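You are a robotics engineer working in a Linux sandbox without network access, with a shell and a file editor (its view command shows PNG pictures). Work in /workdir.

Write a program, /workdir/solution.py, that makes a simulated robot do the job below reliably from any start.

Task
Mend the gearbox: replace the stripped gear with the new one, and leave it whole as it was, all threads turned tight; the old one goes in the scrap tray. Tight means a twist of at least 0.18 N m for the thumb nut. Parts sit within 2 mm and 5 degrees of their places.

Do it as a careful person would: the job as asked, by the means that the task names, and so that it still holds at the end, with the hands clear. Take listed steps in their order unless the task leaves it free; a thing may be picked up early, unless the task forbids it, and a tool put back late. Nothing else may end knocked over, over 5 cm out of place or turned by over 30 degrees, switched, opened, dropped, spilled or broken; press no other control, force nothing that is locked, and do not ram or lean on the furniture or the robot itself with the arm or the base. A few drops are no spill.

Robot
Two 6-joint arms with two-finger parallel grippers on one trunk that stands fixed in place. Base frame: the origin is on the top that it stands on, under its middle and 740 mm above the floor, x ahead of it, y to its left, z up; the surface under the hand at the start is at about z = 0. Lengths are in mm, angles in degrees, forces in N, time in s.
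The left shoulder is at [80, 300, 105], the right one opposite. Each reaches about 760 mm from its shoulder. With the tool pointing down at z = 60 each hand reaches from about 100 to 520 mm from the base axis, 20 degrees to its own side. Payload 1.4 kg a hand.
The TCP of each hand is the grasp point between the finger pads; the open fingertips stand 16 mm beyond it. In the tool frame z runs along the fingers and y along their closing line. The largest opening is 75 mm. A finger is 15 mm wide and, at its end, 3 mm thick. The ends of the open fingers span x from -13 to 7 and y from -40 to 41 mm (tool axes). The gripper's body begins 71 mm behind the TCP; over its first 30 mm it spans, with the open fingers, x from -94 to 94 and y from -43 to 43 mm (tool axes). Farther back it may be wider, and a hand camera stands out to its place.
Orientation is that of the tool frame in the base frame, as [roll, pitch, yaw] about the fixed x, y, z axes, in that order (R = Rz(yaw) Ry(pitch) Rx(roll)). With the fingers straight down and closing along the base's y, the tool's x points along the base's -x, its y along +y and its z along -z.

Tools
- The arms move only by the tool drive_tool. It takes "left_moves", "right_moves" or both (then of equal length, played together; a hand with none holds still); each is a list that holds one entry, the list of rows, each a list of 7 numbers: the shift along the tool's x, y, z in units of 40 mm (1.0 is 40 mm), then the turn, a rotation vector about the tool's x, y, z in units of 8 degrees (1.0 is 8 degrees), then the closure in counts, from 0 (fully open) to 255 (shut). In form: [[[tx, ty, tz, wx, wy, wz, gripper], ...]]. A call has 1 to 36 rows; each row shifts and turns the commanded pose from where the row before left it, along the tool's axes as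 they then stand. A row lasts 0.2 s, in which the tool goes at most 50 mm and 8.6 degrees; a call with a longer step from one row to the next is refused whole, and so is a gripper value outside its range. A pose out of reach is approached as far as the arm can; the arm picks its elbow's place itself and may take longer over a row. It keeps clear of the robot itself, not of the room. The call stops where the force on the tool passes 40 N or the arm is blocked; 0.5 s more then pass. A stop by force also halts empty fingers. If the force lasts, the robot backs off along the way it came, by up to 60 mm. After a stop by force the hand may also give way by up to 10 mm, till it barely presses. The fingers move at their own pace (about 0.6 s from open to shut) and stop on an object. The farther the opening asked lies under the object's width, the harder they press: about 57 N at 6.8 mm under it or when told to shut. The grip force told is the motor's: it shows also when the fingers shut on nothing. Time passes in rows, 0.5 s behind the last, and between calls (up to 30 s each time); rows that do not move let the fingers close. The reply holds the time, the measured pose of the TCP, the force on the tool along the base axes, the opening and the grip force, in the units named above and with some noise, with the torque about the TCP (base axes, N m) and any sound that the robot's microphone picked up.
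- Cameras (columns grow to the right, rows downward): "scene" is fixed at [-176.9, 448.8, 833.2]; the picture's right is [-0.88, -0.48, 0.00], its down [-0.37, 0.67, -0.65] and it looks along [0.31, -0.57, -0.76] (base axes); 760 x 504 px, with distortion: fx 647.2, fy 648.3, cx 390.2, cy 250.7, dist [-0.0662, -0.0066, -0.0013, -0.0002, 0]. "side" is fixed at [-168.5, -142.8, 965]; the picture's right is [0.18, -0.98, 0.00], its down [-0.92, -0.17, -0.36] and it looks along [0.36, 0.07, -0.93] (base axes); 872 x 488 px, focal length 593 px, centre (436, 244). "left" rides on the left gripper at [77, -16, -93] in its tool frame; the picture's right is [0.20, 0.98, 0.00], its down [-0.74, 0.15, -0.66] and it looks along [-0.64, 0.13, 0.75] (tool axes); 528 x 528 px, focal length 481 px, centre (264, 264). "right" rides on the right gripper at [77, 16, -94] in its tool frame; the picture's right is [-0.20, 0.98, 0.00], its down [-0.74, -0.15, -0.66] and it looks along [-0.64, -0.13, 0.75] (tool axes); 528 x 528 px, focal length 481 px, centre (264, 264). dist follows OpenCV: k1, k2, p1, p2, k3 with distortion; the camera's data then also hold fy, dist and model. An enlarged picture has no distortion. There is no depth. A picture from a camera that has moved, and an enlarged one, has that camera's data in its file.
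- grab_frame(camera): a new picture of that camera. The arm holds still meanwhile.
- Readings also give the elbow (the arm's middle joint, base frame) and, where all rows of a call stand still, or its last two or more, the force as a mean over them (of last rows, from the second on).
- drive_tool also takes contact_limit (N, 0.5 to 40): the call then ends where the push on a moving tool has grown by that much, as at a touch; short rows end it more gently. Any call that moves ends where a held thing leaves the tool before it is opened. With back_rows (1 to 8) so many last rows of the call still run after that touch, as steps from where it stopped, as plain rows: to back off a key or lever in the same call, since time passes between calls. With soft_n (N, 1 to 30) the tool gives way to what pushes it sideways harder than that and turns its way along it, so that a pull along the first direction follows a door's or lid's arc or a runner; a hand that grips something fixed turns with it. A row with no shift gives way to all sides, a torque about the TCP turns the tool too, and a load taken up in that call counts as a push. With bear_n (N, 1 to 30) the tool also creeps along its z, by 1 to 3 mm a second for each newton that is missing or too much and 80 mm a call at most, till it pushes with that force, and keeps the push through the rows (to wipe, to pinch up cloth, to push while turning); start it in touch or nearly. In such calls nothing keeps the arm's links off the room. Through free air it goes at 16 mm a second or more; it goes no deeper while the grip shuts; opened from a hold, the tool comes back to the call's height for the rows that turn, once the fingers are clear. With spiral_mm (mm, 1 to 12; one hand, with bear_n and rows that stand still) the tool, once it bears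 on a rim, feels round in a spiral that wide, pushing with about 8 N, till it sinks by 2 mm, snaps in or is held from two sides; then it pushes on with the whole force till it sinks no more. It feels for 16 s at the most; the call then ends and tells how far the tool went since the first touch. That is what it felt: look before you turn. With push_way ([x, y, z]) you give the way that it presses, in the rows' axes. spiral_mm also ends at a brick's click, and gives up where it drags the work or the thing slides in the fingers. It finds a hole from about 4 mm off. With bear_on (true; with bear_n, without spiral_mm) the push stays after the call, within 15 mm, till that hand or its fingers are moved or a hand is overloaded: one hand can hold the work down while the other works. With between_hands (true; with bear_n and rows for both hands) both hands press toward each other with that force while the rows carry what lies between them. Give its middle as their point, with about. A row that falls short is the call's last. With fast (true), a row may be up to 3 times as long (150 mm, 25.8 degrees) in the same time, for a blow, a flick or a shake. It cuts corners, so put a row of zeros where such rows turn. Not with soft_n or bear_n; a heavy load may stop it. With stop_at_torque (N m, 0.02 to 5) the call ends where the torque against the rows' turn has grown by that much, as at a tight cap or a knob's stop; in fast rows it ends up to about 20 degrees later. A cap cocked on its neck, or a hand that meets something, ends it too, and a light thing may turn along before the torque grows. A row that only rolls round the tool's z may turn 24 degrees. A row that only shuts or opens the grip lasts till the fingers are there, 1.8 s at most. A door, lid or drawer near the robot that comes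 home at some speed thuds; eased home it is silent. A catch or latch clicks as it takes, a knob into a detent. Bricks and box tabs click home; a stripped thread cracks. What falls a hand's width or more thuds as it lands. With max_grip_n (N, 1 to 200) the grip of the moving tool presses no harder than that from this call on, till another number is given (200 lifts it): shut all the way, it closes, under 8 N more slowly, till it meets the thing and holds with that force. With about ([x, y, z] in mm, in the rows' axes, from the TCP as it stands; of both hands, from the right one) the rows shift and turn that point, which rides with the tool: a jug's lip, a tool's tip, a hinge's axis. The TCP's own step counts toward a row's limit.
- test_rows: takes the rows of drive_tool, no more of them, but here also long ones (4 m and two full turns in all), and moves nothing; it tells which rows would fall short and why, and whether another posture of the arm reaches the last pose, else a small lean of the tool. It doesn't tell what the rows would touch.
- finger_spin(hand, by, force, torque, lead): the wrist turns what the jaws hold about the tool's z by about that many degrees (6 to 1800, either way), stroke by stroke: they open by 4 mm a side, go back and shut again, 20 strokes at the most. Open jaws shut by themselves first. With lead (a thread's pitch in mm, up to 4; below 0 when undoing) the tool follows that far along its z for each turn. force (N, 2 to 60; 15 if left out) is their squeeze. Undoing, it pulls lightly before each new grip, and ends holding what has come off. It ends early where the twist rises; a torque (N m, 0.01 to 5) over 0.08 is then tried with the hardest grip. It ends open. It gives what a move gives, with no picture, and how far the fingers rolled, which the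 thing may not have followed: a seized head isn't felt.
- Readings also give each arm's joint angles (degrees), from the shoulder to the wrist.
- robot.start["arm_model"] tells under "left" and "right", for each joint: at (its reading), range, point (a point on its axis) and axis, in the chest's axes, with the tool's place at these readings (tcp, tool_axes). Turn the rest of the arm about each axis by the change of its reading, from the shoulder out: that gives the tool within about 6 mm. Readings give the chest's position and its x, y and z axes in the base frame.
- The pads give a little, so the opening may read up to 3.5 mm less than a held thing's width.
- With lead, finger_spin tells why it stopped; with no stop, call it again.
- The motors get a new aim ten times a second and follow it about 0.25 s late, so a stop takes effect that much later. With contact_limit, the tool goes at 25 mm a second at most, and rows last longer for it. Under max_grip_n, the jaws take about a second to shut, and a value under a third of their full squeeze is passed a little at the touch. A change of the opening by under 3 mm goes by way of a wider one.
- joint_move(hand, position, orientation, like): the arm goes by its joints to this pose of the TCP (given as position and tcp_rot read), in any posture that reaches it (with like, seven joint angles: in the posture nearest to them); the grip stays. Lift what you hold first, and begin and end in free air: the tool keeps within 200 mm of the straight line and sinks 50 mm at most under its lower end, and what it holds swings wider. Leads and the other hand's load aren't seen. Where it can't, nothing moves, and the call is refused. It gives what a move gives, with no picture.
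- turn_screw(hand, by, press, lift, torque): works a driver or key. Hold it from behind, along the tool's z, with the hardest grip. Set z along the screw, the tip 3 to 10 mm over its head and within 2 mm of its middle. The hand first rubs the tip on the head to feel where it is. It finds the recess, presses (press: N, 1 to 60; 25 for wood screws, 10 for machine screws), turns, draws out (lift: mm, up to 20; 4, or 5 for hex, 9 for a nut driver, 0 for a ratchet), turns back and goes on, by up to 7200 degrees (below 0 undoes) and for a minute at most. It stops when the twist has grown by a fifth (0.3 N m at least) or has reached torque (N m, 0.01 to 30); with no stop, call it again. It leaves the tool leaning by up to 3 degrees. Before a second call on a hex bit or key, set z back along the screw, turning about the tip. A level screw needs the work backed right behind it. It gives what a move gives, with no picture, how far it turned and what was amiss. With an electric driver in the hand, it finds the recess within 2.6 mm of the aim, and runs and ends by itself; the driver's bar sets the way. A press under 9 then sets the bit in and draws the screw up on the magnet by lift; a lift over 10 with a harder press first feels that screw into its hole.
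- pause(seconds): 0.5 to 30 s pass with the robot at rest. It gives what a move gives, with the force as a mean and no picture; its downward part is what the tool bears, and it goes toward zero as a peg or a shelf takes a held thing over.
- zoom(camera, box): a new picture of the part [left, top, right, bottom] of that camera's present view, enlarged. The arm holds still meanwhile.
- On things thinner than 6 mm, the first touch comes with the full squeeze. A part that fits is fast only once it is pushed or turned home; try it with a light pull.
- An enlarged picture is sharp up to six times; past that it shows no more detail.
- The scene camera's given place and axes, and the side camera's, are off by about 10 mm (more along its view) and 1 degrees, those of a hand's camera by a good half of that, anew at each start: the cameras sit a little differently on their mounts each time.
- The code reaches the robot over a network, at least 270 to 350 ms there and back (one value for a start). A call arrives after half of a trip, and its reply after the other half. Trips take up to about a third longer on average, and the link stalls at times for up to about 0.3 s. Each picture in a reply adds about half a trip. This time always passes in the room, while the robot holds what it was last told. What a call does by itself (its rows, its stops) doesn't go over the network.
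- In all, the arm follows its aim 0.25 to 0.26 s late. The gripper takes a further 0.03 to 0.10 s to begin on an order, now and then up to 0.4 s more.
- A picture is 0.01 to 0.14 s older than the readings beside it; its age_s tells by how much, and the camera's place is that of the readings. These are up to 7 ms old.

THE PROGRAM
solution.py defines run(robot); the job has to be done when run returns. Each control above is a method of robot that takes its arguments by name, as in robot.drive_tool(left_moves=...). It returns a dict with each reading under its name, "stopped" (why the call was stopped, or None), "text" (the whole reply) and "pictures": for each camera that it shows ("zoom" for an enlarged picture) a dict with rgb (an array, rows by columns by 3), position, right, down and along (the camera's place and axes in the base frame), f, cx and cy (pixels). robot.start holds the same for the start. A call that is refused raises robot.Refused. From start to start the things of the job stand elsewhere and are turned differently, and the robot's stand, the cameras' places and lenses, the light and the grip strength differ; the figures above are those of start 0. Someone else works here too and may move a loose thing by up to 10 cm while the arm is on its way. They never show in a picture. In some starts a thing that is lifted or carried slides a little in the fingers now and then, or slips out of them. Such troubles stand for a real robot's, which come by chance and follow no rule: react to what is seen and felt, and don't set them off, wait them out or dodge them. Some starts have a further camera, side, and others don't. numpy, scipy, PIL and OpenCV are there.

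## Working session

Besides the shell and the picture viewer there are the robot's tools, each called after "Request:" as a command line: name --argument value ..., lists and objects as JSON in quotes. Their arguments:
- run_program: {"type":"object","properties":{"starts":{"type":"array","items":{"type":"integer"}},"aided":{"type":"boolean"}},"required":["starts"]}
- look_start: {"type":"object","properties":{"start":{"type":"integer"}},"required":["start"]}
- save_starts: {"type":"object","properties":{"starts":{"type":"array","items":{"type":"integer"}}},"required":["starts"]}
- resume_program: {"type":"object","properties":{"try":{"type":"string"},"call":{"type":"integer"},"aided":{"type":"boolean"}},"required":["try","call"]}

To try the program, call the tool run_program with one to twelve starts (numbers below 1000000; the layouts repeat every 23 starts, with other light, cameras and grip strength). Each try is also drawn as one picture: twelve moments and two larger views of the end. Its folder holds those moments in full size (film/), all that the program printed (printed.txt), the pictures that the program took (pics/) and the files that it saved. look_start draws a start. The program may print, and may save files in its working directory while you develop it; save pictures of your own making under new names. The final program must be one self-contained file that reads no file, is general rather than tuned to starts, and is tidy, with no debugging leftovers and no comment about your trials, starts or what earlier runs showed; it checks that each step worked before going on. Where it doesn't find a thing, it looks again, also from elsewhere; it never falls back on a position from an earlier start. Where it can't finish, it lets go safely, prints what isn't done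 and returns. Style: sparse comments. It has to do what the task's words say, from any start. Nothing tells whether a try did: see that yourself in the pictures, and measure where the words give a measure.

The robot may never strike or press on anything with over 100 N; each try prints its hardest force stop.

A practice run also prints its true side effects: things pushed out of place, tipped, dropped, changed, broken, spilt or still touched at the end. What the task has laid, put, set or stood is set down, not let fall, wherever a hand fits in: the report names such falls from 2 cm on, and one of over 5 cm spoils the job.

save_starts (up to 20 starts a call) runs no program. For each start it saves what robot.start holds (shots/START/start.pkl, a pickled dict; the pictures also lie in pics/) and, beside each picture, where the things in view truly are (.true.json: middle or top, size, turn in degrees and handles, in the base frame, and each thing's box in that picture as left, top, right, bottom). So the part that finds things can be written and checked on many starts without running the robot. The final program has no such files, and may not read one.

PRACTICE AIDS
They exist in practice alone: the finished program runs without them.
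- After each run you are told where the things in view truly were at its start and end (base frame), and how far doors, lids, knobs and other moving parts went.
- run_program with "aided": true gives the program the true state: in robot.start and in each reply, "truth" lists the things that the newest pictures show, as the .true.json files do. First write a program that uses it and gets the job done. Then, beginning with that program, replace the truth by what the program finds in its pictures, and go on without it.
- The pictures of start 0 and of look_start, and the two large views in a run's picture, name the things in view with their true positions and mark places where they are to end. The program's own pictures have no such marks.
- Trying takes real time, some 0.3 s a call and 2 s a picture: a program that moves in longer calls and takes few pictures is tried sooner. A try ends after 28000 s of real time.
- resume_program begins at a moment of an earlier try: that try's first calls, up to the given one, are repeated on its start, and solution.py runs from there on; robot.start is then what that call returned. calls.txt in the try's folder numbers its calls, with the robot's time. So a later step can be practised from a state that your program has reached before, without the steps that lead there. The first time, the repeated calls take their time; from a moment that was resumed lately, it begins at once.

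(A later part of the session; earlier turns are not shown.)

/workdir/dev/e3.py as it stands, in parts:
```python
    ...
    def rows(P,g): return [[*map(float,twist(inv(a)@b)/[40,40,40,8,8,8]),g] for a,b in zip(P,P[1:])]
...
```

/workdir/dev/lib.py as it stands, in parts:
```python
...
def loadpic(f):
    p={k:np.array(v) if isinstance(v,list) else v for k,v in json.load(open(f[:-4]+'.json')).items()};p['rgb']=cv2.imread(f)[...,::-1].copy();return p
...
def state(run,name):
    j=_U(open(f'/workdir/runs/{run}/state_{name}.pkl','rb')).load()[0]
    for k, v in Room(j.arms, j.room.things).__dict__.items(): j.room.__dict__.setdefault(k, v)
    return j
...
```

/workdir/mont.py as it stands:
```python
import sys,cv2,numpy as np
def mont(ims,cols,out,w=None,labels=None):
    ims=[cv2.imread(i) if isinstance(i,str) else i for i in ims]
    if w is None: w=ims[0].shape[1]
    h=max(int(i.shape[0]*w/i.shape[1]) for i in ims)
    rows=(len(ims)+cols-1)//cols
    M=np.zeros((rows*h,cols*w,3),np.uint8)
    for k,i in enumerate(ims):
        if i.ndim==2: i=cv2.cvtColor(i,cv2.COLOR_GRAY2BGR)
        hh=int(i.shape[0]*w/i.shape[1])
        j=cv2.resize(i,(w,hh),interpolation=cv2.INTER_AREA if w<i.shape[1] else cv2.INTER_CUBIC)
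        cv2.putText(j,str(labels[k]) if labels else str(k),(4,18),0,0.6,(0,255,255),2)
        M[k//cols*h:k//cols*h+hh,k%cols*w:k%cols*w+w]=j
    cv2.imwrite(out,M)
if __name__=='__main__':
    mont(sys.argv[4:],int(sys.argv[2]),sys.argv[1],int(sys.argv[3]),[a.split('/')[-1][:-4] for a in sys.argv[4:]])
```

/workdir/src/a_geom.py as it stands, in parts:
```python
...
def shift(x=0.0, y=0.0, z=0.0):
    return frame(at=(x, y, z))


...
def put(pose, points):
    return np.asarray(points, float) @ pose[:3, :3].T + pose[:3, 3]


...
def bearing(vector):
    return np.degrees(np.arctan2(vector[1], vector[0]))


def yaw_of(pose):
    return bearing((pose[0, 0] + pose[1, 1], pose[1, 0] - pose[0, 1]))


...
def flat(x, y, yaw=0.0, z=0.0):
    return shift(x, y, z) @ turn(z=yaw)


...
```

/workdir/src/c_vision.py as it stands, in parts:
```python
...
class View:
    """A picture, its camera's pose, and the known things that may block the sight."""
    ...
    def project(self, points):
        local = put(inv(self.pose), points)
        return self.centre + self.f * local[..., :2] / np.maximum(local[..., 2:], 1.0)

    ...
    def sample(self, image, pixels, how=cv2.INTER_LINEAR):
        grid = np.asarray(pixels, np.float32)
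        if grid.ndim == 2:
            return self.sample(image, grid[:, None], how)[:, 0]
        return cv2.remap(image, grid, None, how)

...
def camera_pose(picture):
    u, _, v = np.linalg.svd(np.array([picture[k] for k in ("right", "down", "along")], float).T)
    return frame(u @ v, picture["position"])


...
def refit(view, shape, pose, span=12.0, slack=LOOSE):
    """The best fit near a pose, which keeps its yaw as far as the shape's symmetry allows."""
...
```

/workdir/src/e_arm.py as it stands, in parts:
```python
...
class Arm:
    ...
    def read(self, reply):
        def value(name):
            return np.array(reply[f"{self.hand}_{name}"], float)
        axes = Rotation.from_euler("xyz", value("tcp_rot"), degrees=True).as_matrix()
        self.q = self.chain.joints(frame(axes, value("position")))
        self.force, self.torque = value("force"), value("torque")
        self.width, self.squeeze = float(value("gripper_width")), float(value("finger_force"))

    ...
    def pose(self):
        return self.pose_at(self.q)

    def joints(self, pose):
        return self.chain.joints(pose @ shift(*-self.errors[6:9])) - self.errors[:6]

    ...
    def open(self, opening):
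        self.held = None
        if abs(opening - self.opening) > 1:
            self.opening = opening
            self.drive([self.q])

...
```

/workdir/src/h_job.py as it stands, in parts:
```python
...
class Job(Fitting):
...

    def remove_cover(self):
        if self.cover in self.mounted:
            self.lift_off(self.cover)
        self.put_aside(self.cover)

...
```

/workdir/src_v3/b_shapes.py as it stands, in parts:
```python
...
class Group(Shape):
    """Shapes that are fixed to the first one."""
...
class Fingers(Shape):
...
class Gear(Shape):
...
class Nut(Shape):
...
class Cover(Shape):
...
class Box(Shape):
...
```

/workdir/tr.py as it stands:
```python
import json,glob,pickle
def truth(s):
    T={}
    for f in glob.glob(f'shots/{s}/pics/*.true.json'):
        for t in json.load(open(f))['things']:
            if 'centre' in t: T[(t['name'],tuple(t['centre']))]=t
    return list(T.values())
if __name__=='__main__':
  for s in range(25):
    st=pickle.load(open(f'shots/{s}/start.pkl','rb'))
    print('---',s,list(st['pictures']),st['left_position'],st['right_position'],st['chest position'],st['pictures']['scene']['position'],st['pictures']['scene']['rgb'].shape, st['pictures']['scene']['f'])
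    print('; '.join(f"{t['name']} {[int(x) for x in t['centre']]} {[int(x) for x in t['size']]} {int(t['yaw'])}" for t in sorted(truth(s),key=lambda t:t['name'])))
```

```bash
cd /workdir && grep "look r gearbox\|mount" runs/028_start235/log.txt | sed 's/  */ /g' | cut -c1-170 | sed -n '1,14p;$p'; python3 - <<'E'
exec(open('dev/lib.py').read())
fs=sorted(glob.glob('runs/028_start235/film/*.png'))
g=sorted(glob.glob('runs/028_start248/pics/*right.png'));print([f[-13:-10] for f in g][-45:])
calls=[l.split()[0] for l in open('runs/028_start248/calls.txt') if 'grab' in l];allp=sorted(f for f in glob.glob('runs/028_start248/pics/*.png') if '/000_' not in f)
m=dict(zip(calls,allp));print(len(calls),len(allp))
a=np.hstack([cv2.imread(fs[-2]),cv2.imread(fs[-1])])
b=np.hstack([cv2.resize(cv2.imread(m[k])[100:400,110:410],(640,640),interpolation=cv2.INTER_CUBIC) for k in ('308','314')])
cv2.imwrite('/tmp/a.png',np.vstack([a,b]))
E
```

```text
[2 3] mount left [ 1. -4.5 2.4 0.3 -0.4 -0.3] 0.91
[4 6] mount right [-1.3 0.5 -0.2 0.2 -0.2 -0.4] 0.9
[10 11] look r gearbox [ 280.1 -461.7 0.5 -0. -0. -100.8] 0.79 err [ 0.4 0.4 0.1 0.6 1.4 2.2 -0.3 0. 0.6] cpu 1.5
[27 28] look r gearbox [ 289.4 -445.7 0.1 0.1 0.3 -92.5] 0.83 err [-0.2 0.7 -0.3 2.5 -2. -6.1 1.1 0.1 -1. ] cpu 0.6
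[29 31] look r gearbox [ 289.5 -445.1 -0.1 -0. 0.1 -92.7] 0.84 err [-0.3 0.7 -0.2 2.4 -2.1 -6.1 1. 0.2 -1.5] cpu 0.6
[31 34] look r gearbox [ 289.3 -445.8 0.4 0.1 0.1 -92.7] 0.82 err [-0.3 0.8 -0.2 2.4 -2.2 -6.2 1.2 0. -1.5] cpu 0.6
[33 37] look r gearbox [ 289.9 -444.8 0.4 0.1 -0. -92.6] 0.83 err [-0.4 0.7 -0.1 2.3 -2.2 -6.1 1.2 0.3 -1.6] cpu 0.7
[34 37] look r gearbox [ 289.8 -445.1 0.3 0.1 -0. -92.7] 0.83 err [-0.4 0.7 -0. 2.2 -2.2 -6.1 1.1 0.3 -1.6] cpu 0.6
[40 46] look r gearbox [ 289.7 -445.2 -0.4 -0.1 0. -92.6] 0.84 err [-0.4 0.7 -0. 2.3 -2.2 -6.1 1.1 0.3 -1.6] cpu 0.7
[42 49] look r gearbox [ 289.4 -444.6 -0.4 -0.1 -0. -92.7] 0.86 err [-0.4 0.7 -0.1 2.3 -2.1 -6.1 1. 0.2 -1.4] cpu 0.2
[44 51] look r gearbox [ 289.2 -445.3 -0. -0.1 0. -92.8] 0.85 err [-0.3 0.7 -0.1 2.4 -2.1 -6.1 1. 0.2 -1.3] cpu 0.2
[46 54] look r gearbox [ 289.1 -445.1 0.3 -0. -0. -92.8] 0.83 err [-0.3 0.7 -0.1 2.4 -2.1 -6.1 1.1 0.1 -1.2] cpu 0.7
[47 54] look r gearbox [ 289.1 -445. 0.3 -0. -0. -92.8] 0.82 err [-0.2 0.7 -0.1 2.4 -2.1 -6.1 1.1 0.1 -1.1] cpu 0.7
[61 77] look r gearbox [ 288.7 -445. 0.2 -0.1 -0.1 -92.6] 0.82 err [-0.2 0.7 -0.1 2.4 -2.1 -6.1 1.1 0.1 -1.1] cpu 0.6
[202 285] look r gearbox [ 288.6 -445.3 -0. -0. -0. -92.6] 0.83 err [-0.2 0.7 -0.1 2.5 -1.9 -6.1 1.1 0.1 -1.1] cpu 0.6
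['270', '275', '279', '282', '286', '289', '294', '296', '300', '305', '309', '312', '315', '319', '324', '326', '331', '335', '340', '344', '350', '352', '357', '363', '367', '371', '377', '380', '384', '392', '396', '400', '404', '417', '419', '421', '423', '424', '441', '459', '475', '490', '500', '527', '528']
90 90
```

View /tmp/a.png

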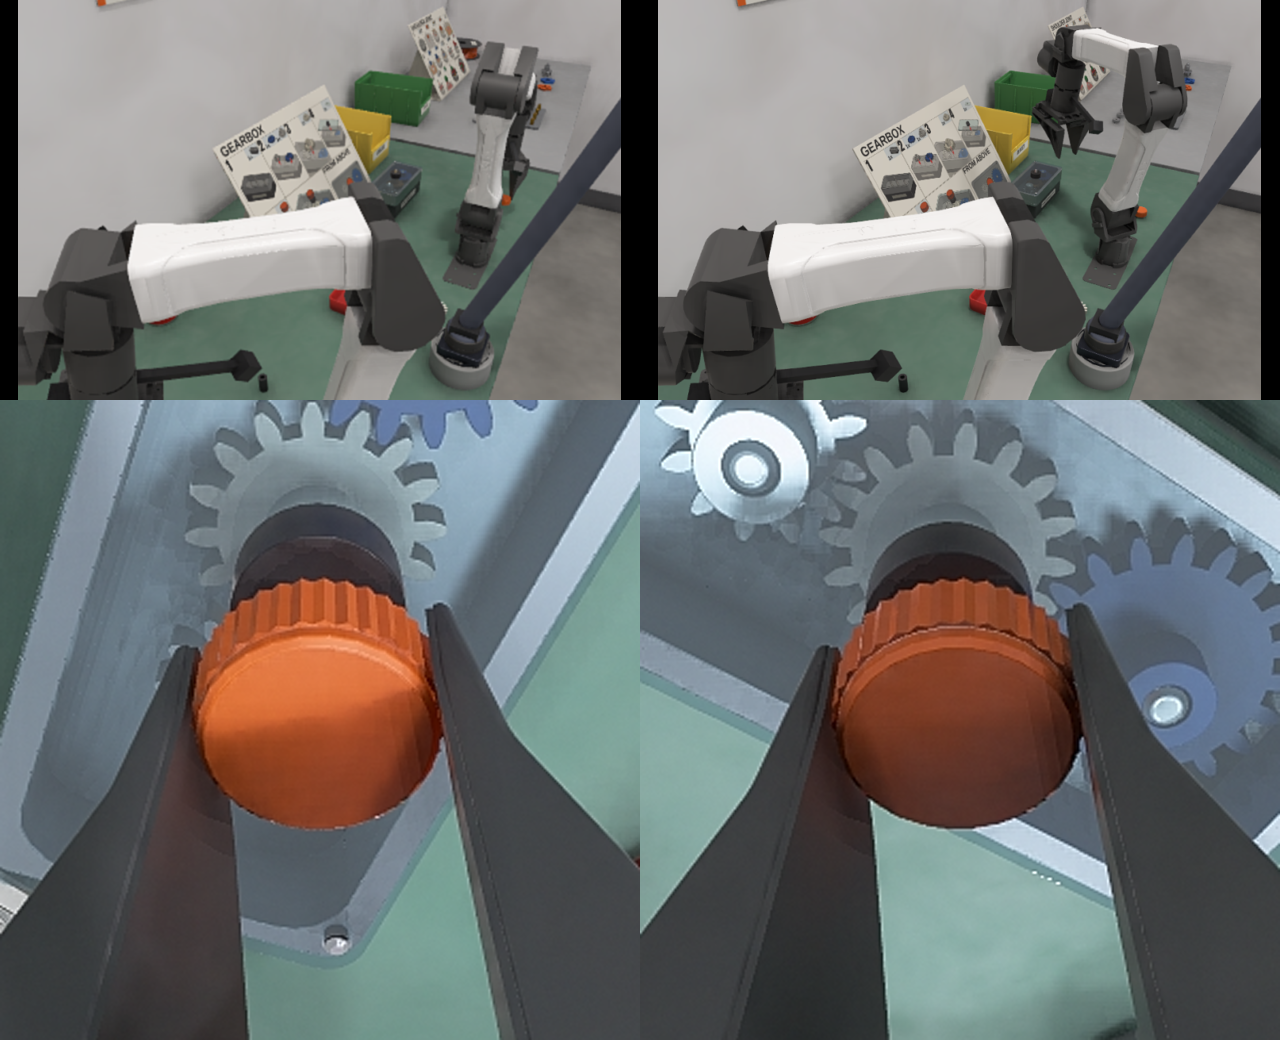

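```bash
cd /workdir && cat >> dev/lib.py <<'E'
def picmap(run):
    calls=[int(l.split()[0]) for l in open(f'/workdir/runs/{run}/calls.txt') if 'grab' in l]
    return dict(zip(calls,sorted(f for f in glob.glob(f'/workdir/runs/{run}/pics/*.png') if '/000_' not in f)))
def armview(arm,f,width):
    p=loadpic(f);arm.q=arm.chain.joints(camera_pose(p)@inv(arm.given_mount))
    return View(p,arm.pose@arm.mount,[(Fingers(width),arm.pose)])
def nums(s): return np.array(re.findall(r'-?\d+\.?\d*',s),float)
def six(p): return np.r_[p[:3,3],np.degrees(p[:2,2]),yaw_of(p)]
E
cat > /tmp/t.py <<'E'
exec(open('dev/lib.py').read())
R=np.arange(12,19,.1);rows=[];crops=[]
for run in [f'028_start{s}' for s in (230,233,236,237,245,247,248,251,252)]:
    j=state(run,'remove_cover');a=j.fitter;m=picmap(run)
    L=[l for l in open(f'runs/{run}/log.txt') if 'look' in l and 'gearbox' in l][1:5]
    for l in L:
        n=nums(l);v=armview(a,m[int(n[0])],48)
        g=Group(Box(),(Gear(16),shift(z=46)),(Cover(),shift(z=68)));v.blockers.append((Nut(),j.box.pose@shift(z=84)))
        p,sc=refit(v,g,flat(n[2],n[3],n[7]));p=p@shift(z=84)
        eye=put(inv(p),v.pose[:3,3]);b=np.radians(bearing(eye));tan=norm(eye[:2])/(eye[2]-18)
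        out=[]
        for c in (0,np.pi/2,-np.pi/2,np.pi):
            A=b+c+np.linspace(-.3,.3,15)
            P=np.stack([R[None]*np.cos(A)[:,None],R[None]*np.sin(A)[:,None],18+0*R[None]*A[:,None]],-1)
            px=v.project(put(p,P));gx,gy=(v.sample(s,px) for s in v.slopes);d=px[:,-1]-px[:,0];d/=norm(d,axis=1,keepdims=True)
            e=norm((gx*d[:,None,:1]+gy*d[:,None,1:]).mean(0),axis=1);out+=[e/e.max(),[0,1,0]]
        rows.append(np.concatenate(out))
        if len(rows)%4==2:
            u=v.project(put(p,(0,0,12)));crops.append(cv2.resize(cv2.getRectSubPix(v.rgb[...,::-1].copy(),(150,150),tuple(u)),(300,300),interpolation=cv2.INTER_CUBIC))
print(tan)
im=cv2.resize((np.array(rows)*255).astype(np.uint8),(1500,400),interpolation=cv2.INTER_NEAREST)
M=np.mean(rows,0).reshape(4,-1)[:,:-3]
for k in range(4): print([(round(R[i],1),round(M[k,i],2)) for i in range(1,len(R)-1) if M[k,i]>M[k,i-1] and M[k,i]>M[k,i+1] and M[k,i]>.15])
cv2.imwrite('/tmp/a.png',np.vstack([cv2.cvtColor(im,cv2.COLOR_GRAY2BGR),np.hstack(crops[:5]),np.hstack(crops[4:9])]))
E
python3 /tmp/t.py | sed 's/np.float64//g'
```

```text
0.612693676331421
[((14.1), (0.29)), ((15.5), (0.87)), ((16.5), (0.38)), ((17.2), (0.35))]
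[((15.2), (0.97))]
[((15.1), (0.96))]
[((14.4), (0.96))]
```

View /tmp/a.png

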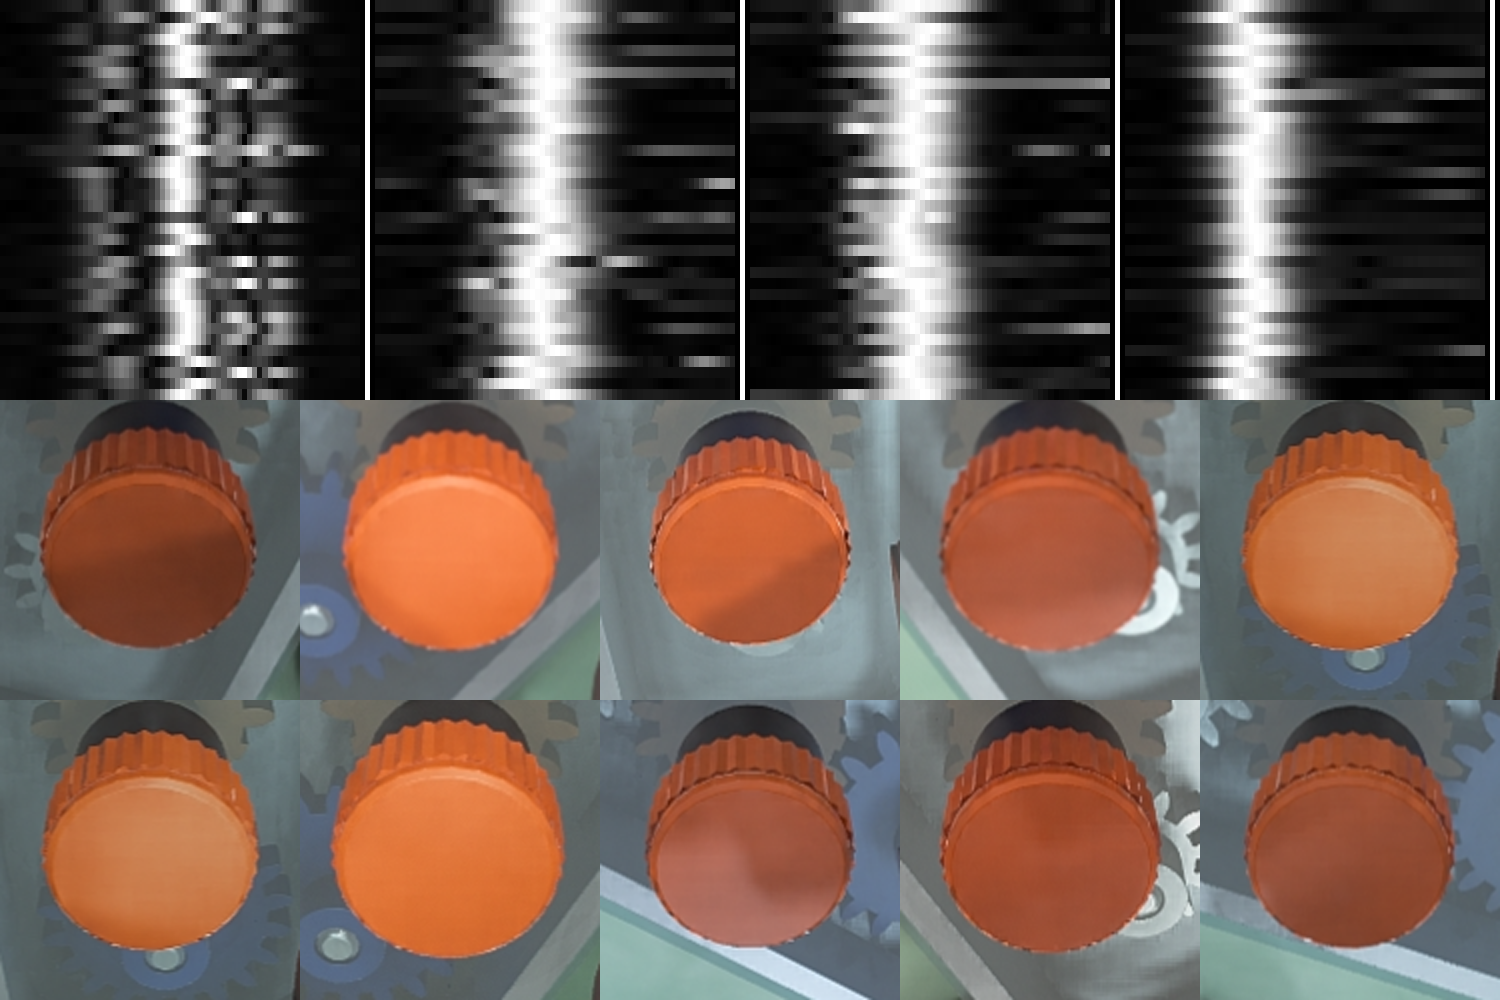

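```bash
cd /workdir && wc -l src/*.py && cat src/h_job.py
```

```text
  117 src/a_geom.py
  158 src/b_shapes.py
  246 src/c_vision.py
   44 src/d_chain.py
  184 src/e_arm.py
  178 src/f_room.py
  250 src/g_sight.py
  473 src/h_job.py
 1650 total
# ---------------------------------------------------------------- handling loose parts

def hold(part, yaw, lean=0.0):
    """The tool's pose for gripping a part, in the part's frame."""
    return flat(0, 0, yaw, part.shape.grip_height - 10 + abs(lean) / 12) @ turn(y=lean) @ shift(z=10) @ DOWN


def backed(tool, distance):
    return tool @ shift(-distance / 5, 0, -distance)


class Handling(Bench):
    def pick_up(self, arm, part, yaws=None):
        """Grip a part at the best of some yaws (cost, yaw) and lift it a little."""
        def lying():
            middle = put(part.pose, (0, 0, part.shape.middle))
            return upright(part.pose) if tilt_of(part.pose) > 5 else shift(*middle) @ shift(z=-part.shape.middle)

        plans = []
        for (cost, yaw), lean, edge in product(yaws or [(0, y) for y in range(0, 360, 10)], range(-40, 33, 8), (0, 4)):
            grip = hold(part, yaw, lean) @ shift(-edge)
            plans.append((cost + abs(lean) ** 0.35 + edge / 2, [lying() @ backed(grip, 35), lying() @ grip], grip))
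        arm.open(part.shape.grip_width + 20)
        grip, expected = self.go(arm, plans, [part]), part.pose
        for height in (15, 0):
            if not self.look(arm, part):
                self.room.shunned.append(arm.q)
                self.find(part)
                raise Moved(f"the {part.name} was not where it had been")
            if norm((part.pose - expected)[:2, 3]) > 12:
                raise Moved(f"the {part.name} was not where it had been")
            arm.settle(lying() @ backed(grip, height), 1.5 if height else 1.0, 2 if height else 3)
        arm.shut(part)
        arm.follow(arm.line(backed(arm.pose, 22)), pace=12.0)
        self.view(arm)

    def bring_over(self, arm, spots, but=()):
        """Carry the held part over the best of some spots (cost, pose). Gives the tool's pose that stands it there."""
        part, plans = arm.held, []
        a, b, _ = part.shape.blocks[0]
        for (cost, spot), yaw in product(spots, range(0, 360, 180 if a > b else 20)):
            low = arm.eased(spot @ turn(z=yaw) @ inv(arm.grip))
            stands = low @ arm.grip
            low = shift(*(spot - stands)[:3, 3]) @ shift(z=norm(stands[2, :2] * (a, b))) @ low
            plans.append((cost + tilt_of(stands) * a / 150, [arm.eased(shift(z=45) @ low), low], low))
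        return self.go(arm, plans, but)

    def set_down(self, arm, low):
        part = arm.held
        arm.follow(arm.line(shift(z=22) @ low), pace=15.0)
        for _ in range(4):
            before = arm.pose[2, 3]
            arm.feel(shift(z=-10) @ low)
            if not low[2, 3] + 3 < arm.pose[2, 3] < before - 1:
                break
        if arm.pose[2, 3] > low[2, 3] + 12:
            raise Trouble(f"the {part.name} met something on its way down")
        part.pose = arm.pose @ arm.grip
        arm.open(part.shape.grip_width + 16)
        arm.rise(35)
        if not self.look(arm, part):
            raise Slipped(part, f"the {part.name} did not stay where it was put")

    def lay_aside(self, arm, taker=None):
        """Stand the held part on the mat, in the taker's reach. The roomiest spot is kept for the cover."""
        near, booked = self.box.pose[:3, 3], []
        if self.cover in self.mounted:
            booked = [(spot, (100, 58, 1)) for _, spot in self.room.free_spots(self.cover, [self.fitter], near)[:1]]
        spots = self.room.free_spots(arm.held, {arm, taker or self.fitter}, near, booked)
        self.set_down(arm, self.bring_over(arm, spots))

    def arms_for(self, thing, favourite, reach=425):
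        """The arms that may get to a thing, the likelier one first."""
        away = {arm: norm(thing.pose[:2, 3] - arm.chain.foot) for arm in self.arms}
        order = sorted(self.arms, key=lambda arm: 0 if arm is favourite and away[arm] < reach else away[arm])
        return order[:1] + [arm for arm in order[1:] if away[arm] < 560]

    def fetch(self, taker, part, yaws=None):
        """Get a loose part into the taker's hand, upright. The other hand may have to bring it nearer."""
        reach = 425
        for _ in range(8):
            if taker.held is part and tilt_of(DOWN @ taker.grip) < 7:
                return
            for arm in self.arms:
                if arm.held:
                    self.lay_aside(arm, taker)
                    reach += 30
            if part.pose is None:
                self.find(part)
            with suppress(Moved):
                for arm in self.arms_for(part, taker, reach):
                    with suppress(OutOfReach):
                        self.pick_up(arm, part, yaws() if yaws and arm is taker else None)
                        break
                else:
                    raise OutOfReach(f"no hand gets to the {part.name}")
        raise Trouble(f"the {part.name} could not be fetched")


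# ---------------------------------------------------------------- parts on the shaft

class Fitting(Handling):
    def on_shaft(self, z, yaw=0.0):
        return upright(self.box.pose) @ flat(0, 0, yaw, z)

    def go_to_box(self, arm, plans):
        """Prefer plans in which the camera looks across the box."""
        plans = [(cost + 0.3 * (poses[0][:3, 0] @ self.box.pose[:3, 0]) ** 2, poses, label)
                 for cost, poses, label in plans]
        return self.go(arm, plans, [self.box, *self.mounted])

    def holding_at(self, arm, z, yaw, x=0.0, y=0.0):
        """The tool's pose that puts the held part at a pose in the box's frame."""
        return self.box.pose @ flat(x, y, yaw, z) @ inv(arm.grip)

    def held_in_box(self, arm):
        return inv(self.box.pose) @ arm.pose @ arm.grip

    def lift_off(self, part):
        arm = self.fitter
        arm.open(part.shape.grip_width + 14)
        grips = [hold(part, yaw) for yaw in range(0, 360, 10)]
        grip = self.go_to_box(arm, [(0, [self.on_shaft(z) @ g for z in (Box.stud + 8, part.seat)], g) for g in grips])
        for lift in (14, 0):
            view = self.look_at_box(arm)
            seat = self.seat_of(view, part) if self.mounted[part][2, 3] > part.seat else None
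            if seat is not None:
                self.mount(part, seat)
            arm.settle(self.on_shaft(self.mounted[part][2, 3] + lift) @ grip, 0.8, 3)
        arm.shut(part)
        del self.mounted[part]
        part.taken_at = yaw_of(inv(arm.grip) @ DOWN)
        self.draw_up(arm)

    def draw_up(self, arm):
        for _ in range(5):
            free = arm.feel(self.holding_at(arm, Box.stud + 8, yaw_of(self.held_in_box(arm))), 9.0, 5.0)
            self.view(arm)
            if free and self.held_in_box(arm)[2, 3] > Box.stud + 3:
                return
        raise Trouble(f"the {arm.held.name} sticks on the shaft")

    def line_up(self, arm, z, yaw):
        """Bring the held part onto the shaft's axis, at a yaw in the box's frame."""
        for _ in range(3):
            self.look_at_box(arm)
            off = twist(inv(self.holding_at(arm, z, yaw)) @ arm.pose)
            if norm(off[:2]) < 0.7 and abs(off[2]) < 2.0 and norm(off[3:]) < 0.8:
                return
            arm.settle(self.holding_at(arm, z, yaw), 0.5, 3)

    def wriggle(self, arm, z, yaw, size):
        """Circle and rock the held part a little, under a light push."""
        swing = size * (0.7 if arm.held is self.cover else 3.0)
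        poses = [self.holding_at(arm, z, yaw + swing * np.sin(a / 2), *size * np.sin(a / 4) * np.r_[np.cos(a), np.sin(a)])
                 for a in np.linspace(0, 4 * np.pi, 17)]
        arm.drive([arm.joints(pose) for pose in poses], bear_n=3)

    def lower(self, arm, seat, yaw):
        """Work the held part down the shaft to a height."""
        last, size = np.inf, 1.5
        for _ in range(9):
            arm.feel(self.holding_at(arm, seat - 4, yaw), 4.5)
            self.look_at_box(arm)
            z = self.held_in_box(arm)[2, 3]
            if z < seat + 1.0:
                return
            size = 1.5 if z < last - 1.5 else min(size + 0.7, 3.6)
            self.wriggle(arm, z, yaw, size)
            last = z
        raise Trouble(f"the {arm.held.name} does not go down to its seat")

    def slide_on(self, part, yaws):
        """Put the held part over the stud and down to its seat, at one of these yaws."""
        arm = self.fitter
        yaw = self.go_to_box(arm, [(0, [self.holding_at(arm, z, y) for z in (Box.stud + 14, part.seat)], y) for y in yaws])
        if part is self.new:
            yaw += self.meshing_yaw(self.look_at_box(arm))
        self.line_up(arm, Box.stud + 5, yaw)
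        self.lower(arm, part.seat, yaw)
        arm.open(part.shape.grip_width + 14)
        self.mount(part, flat(0, 0, yaw, part.seat))
        arm.follow(arm.line(self.holding_at(arm, Box.stud + 4, yaw)), pace=15.0)

    def is_seated(self, part):
        """Look at a mounted part from where the hand is."""
        seat = self.seat_of(self.look_at_box(self.fitter), part)
        if seat is None:
            raise Slipped(part, f"the {part.name} is not on the shaft")
        self.mount(part, seat)
        askew = abs(wrap(yaw_of(seat), 180)) if part is self.cover else 0
        return seat[2, 3] < part.seat + 1.5 and tilt_of(seat) < 3 and askew < 3

    # ---- the thumb nut

    def reach_for_nut(self, grip):
        """Go over the stud with room to turn. Gives the yaws at the two ends of a stroke."""
        plans = []
        for middle, half in product(range(0, 360, 10), (75, 55, 35)):
            stops = ((106, 0), (106, half), (84, half), (84, 0), (84, -half))
            poses = [self.on_shaft(z, middle + yaw) @ grip for z, yaw in stops]
            plans.append(((75 - half) / 20, poses, (middle - half, middle + half)))
        return self.go_to_box(self.fitter, plans)

    def nut_height(self, arm):
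        seat = self.seat_of(self.look_at_box(arm), self.nut)
        if seat is None:
            raise Slipped(self.nut, "the thumb nut is not on the stud")
        self.mount(self.nut, shift(z=seat[2, 3]))
        return seat[2, 3]

    def straddle_nut(self, arm, undoing):
        """Look from both ends of the stroke, then put the open fingers around the nut."""
        grip = hold(self.nut, 0)
        arm.open(Nut.grip_width + 16)
        start, end = self.reach_for_nut(grip)[::1 if undoing else -1]
        self.look_at_box(arm)
        for yaw in (end, (start + end) / 2, start):
            arm.follow(arm.line(self.on_shaft(108, yaw) @ grip))
            self.look_at_box(arm)
        return self.grip_nut(arm, self.nut_height(arm), start), start, end

    def grip_nut(self, arm, z, yaw):
        self.mount(self.nut, shift(z=z))
        arm.settle(self.on_shaft(z, yaw) @ hold(self.nut, 0), 1.0, 3)
        arm.shut(self.nut)
        return z

    def turn_nut(self, arm, angle, spin=20.0, **options):
        """Turn the held nut along its thread, whose pitch is 1 mm. Tells whether it went all the way."""
        yaws = np.linspace(0, angle, int(np.ceil(abs(angle) / spin)) + 1)[1:]
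        axis = shift(*(arm.pose @ arm.grip)[:3, 3])
        aims = [arm.joints(axis @ flat(0, 0, yaw, yaw / 360) @ inv(axis) @ arm.pose) for yaw in yaws]
        arm.watched = None
        return arm.drive(aims, fast=spin > 8, **options)

    def regrip(self, arm, z, start, look):
        """Let go of the nut, turn the open fingers back and grip it again. Gives its height."""
        arm.open(Nut.grip_width + 16)
        back = wrap(start - yaw_of(arm.pose @ DOWN))
        yaws = np.linspace(start - back, start, int(abs(back) / 20) + 2)[1:]
        arm.drive([arm.joints(self.on_shaft(z, yaw) @ hold(self.nut, 0)) for yaw in yaws], fast=True)
        return self.grip_nut(arm, (z + self.nut_height(arm)) / 2 if look else z, start)

    def comes_off(self, arm):
        """Pull lightly on the held nut."""
        before = arm.pose
        for limit in (5.0, 7.0):
            arm.feel(shift(*8 * self.box.pose[:3, 2]) @ before, limit, 1.5)
            if (arm.pose - before)[2, 3] > 3.5:
                return True
        return False

    def unscrew(self):
        arm = self.fitter
        z, start, end = self.straddle_nut(arm, True)
        for count in range(1, int(11 * 360 / (end - start))):
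            self.turn_nut(arm, end - start)
            z += (end - start) / 360
            if z > Box.stud - 2.0 and self.comes_off(arm):
                del self.mounted[self.nut]
                self.draw_up(arm)
                return
            z = self.regrip(arm, z, start, count % 3 == 0)
        raise Trouble("the thumb nut does not come off")

    def start_nut(self):
        """Stand the held nut on the stud and turn it till the thread holds it."""
        arm = self.fitter
        end, start = self.reach_for_nut(inv(arm.grip))
        for attempt in range(4):
            yaw = start - yaw_of(self.box.pose)
            self.line_up(arm, Box.stud + 4, yaw)
            arm.feel(self.holding_at(arm, Box.stud - 6, yaw), 3.0, 1.5)
            if attempt:
                self.wriggle(arm, self.held_in_box(arm)[2, 3], yaw, 1 + 0.6 * attempt)
            self.turn_nut(arm, max(end - start, -100), 7.0, bear_n=3)
            if not self.comes_off(arm):
                self.mount(self.nut, shift(z=Box.stud - 1))
                arm.open(Nut.grip_width + 16)
                arm.rise(20)
                return
        raise Trouble("the thumb nut does not take the thread")

    def twist_felt(self, arm):
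        """Turn the held nut on a little and read the torque that stays against it."""
        self.turn_nut(arm, -6, 6.0)
        return np.mean([arm.torque[2], *(self.robot.pause(seconds=0.5)[f"{arm.hand}_torque"][2] for _ in range(2))])

    def draw_tight(self, arm, idle):
        """Nudge the nut on till it twice resists with the twist asked for. Tells whether it did."""
        last = 0.0
        for count in range(10):
            felt = self.twist_felt(arm) - idle
            margin = 0.03 if count < 6 else 0.0
            if min(felt, last) > TIGHT + margin or felt > 2 * TIGHT:
                return True
            if count and max(felt, last) < 0.05:
                break
            last = felt
        return False

    def tighten(self):
        arm, idle = self.fitter, [0.03]
        z, start, end = self.straddle_nut(arm, False)
        for count in range(1, int(9 * 360 / (start - end)) + 8):
            free = self.turn_nut(arm, end - start, 20.0 if z > self.nut.seat + 1 else 7.5, stop_at_torque=0.16)
            if free:
                idle.append(arm.torque[2])
                z = max(z - (start - end) / 360, self.nut.seat)
            z = self.regrip(arm, z, start, count % 3 == 0 or not free)
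            if not free and z < self.nut.seat + 1.5:
                if self.draw_tight(arm, max(np.median(idle), 0)):
                    arm.open(Nut.grip_width + 16)
                    arm.rise(22)
                    return
                z = self.regrip(arm, z, start, False)
        raise Trouble("the thumb nut does not get tight")


# ---------------------------------------------------------------- the job

class Job(Fitting):
    def lies_clear(self, part):
        """On the mat, and away from the box."""
        a, b, _ = part.shape.blocks[0]
        rim = put(part.pose, rounded(a, b, 5, 0)[:, :3])
        return part.pose[2, 3] < 30 and to_block(rim, self.box.pose, *Box.blocks[0]).min() > 3

    def is_scrapped(self):
        return self.old in self.room.lying() and self.in_tray(self.old.pose)

    def put_aside(self, part):
        if self.fitter.held is not part and not self.lies_clear(part):
            self.fetch(self.fitter, part)
        if self.fitter.held:
            self.lay_aside(self.fitter)

    def remove_nut(self):
        if self.nut in self.mounted:
            self.unscrew()
        self.put_aside(self.nut)

    def remove_cover(self):
        if self.cover in self.mounted:
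            self.lift_off(self.cover)
        self.put_aside(self.cover)

    def put_in_tray(self, arm):
        for _ in range(3):
            self.fetch(arm, self.old)
            expected = self.tray.pose
            floor = flat(*expected[:2, 3], yaw_of(expected), Tray.floor)
            low = self.bring_over(arm, [(abs(x) / 50, floor @ shift(x)) for x in (0, -24, 24)], [self.tray])
            if not self.look(arm, self.tray):
                self.find(self.tray)
            elif norm((self.tray.pose - expected)[:2, 3]) < 7:
                self.set_down(arm, low)
                return

    def scrap_old_gear(self):
        if self.tray.pose is None:
            self.find(self.tray)
        if self.old in self.mounted:
            self.lift_off(self.old)
        for arm in self.arms_for(self.tray, self.fitter, 440):
            if not self.is_scrapped():
                with suppress(OutOfReach):
                    self.put_in_tray(arm)
        if not self.is_scrapped():
            raise OutOfReach("the stripped gear did not get into the tray")

    def fit(self, part, yaws, grips=None):
        if part in self.mounted:
            self.lift_off(part)
        self.fetch(self.fitter, part, grips)
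        self.slide_on(part, yaws)
        if not self.is_seated(part):
            raise Trouble(f"the {part.name} does not sit as it should")

    def fit_new_gear(self):
        self.fit(self.new, np.arange(0, 360, self.new.shape.period))

    def fit_cover(self):
        """Gripped as when it was taken off, it can go back the same way round."""
        self.fit(self.cover, [0], lambda: [((off / 25) ** 2, yaw_of(self.cover.pose) + self.cover.taken_at + off)
                                           for off in range(-40, 41, 10)])

    def fit_nut(self):
        if self.nut not in self.mounted:
            self.fetch(self.fitter, self.nut)
            self.start_nut()
        self.tighten()

    def check_box(self):
        self.gaze(self.fitter, put(self.box.pose, (0, 0, self.nut.seat)))
        if not (self.is_seated(self.nut) and self.is_seated(self.cover)):
            raise Trouble("the thumb nut is tight, but the box is not shut")

    def clear_hands(self):
        for arm in self.arms:
            self.room.park(arm)

    def back_off(self):
        """Get the hands, with what they carry, out of whatever they were at."""
        for arm in self.arms:
            if arm.held in self.mounted or (not arm.held and arm.squeeze > 3):
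                arm.open(min(arm.width + 12, WIDEST))
            over_box = norm((arm.pose - self.box.pose)[:2, 3]) < 100 if self.box.pose is not None else False
            if over_box and arm.held and norm(self.held_in_box(arm)[:2, 3]) < 4:
                self.draw_up(arm)
            elif arm.pose[2, 3] < (125 if over_box else 55):
                arm.rise((130 if over_box else 60) - arm.pose[2, 3])

    def attempt(self, step):
        trouble = None
        for _ in range(8):
            try:
                if trouble:
                    self.back_off()
                for arm in self.arms:
                    if arm.held and isinstance(trouble, OutOfReach):
                        self.lay_aside(arm, arm)
                if self.lost:
                    self.trace(self.lost, self.fitter)
                    self.lost = None
                return step()
            except (Trouble, self.robot.Refused) as error:
                trouble = error
                self.room.shunned += [arm.q for arm in self.arms if abs(arm.q - PARKED).max() > 20]
                if isinstance(error, Bumped):
                    self.room.berth = min(self.room.berth + 10, 45)
                if isinstance(error, Slipped):
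                    self.lost = error.part
        raise Trouble(str(trouble))

    def let_go(self):
        with suppress(Trouble, self.robot.Refused):
            self.back_off()
        for arm in self.arms:
            with suppress(Trouble, self.robot.Refused):
                if arm.held:
                    self.lay_aside(arm)
            with suppress(Trouble, self.robot.Refused):
                if arm.held:
                    arm.feel(shift(z=-arm.pose[2, 3]) @ arm.pose)
                    arm.open(arm.width + 14)
                    arm.rise(40)
                self.room.park(arm)

    def steps(self):
        return [(self.survey, "find the gearbox"),
                (self.remove_nut, "take off the thumb nut"),
                (self.remove_cover, "take off the cover"),
                (self.scrap_old_gear, "put the stripped gear in the scrap tray"),
                (self.fit_new_gear, "fit the new gear"),
                (self.fit_cover, "put the cover back"),
                (self.fit_nut, "screw the thumb nut tight"),
                (self.check_box, "make sure that the box is shut"),
                (self.clear_hands, "take the hands away")]


def run(robot):
    job = Job(robot)
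    steps = job.steps()
    for done, (step, _) in enumerate(steps):
        try:
            job.attempt(step)
        except Trouble as trouble:
            job.let_go()
            print(f"Stopped, as {trouble}. Not done: {'; '.join(what for _, what in steps[done:])}.")
            return
    print("The gearbox is mended and the stripped gear is in the scrap tray.")
```

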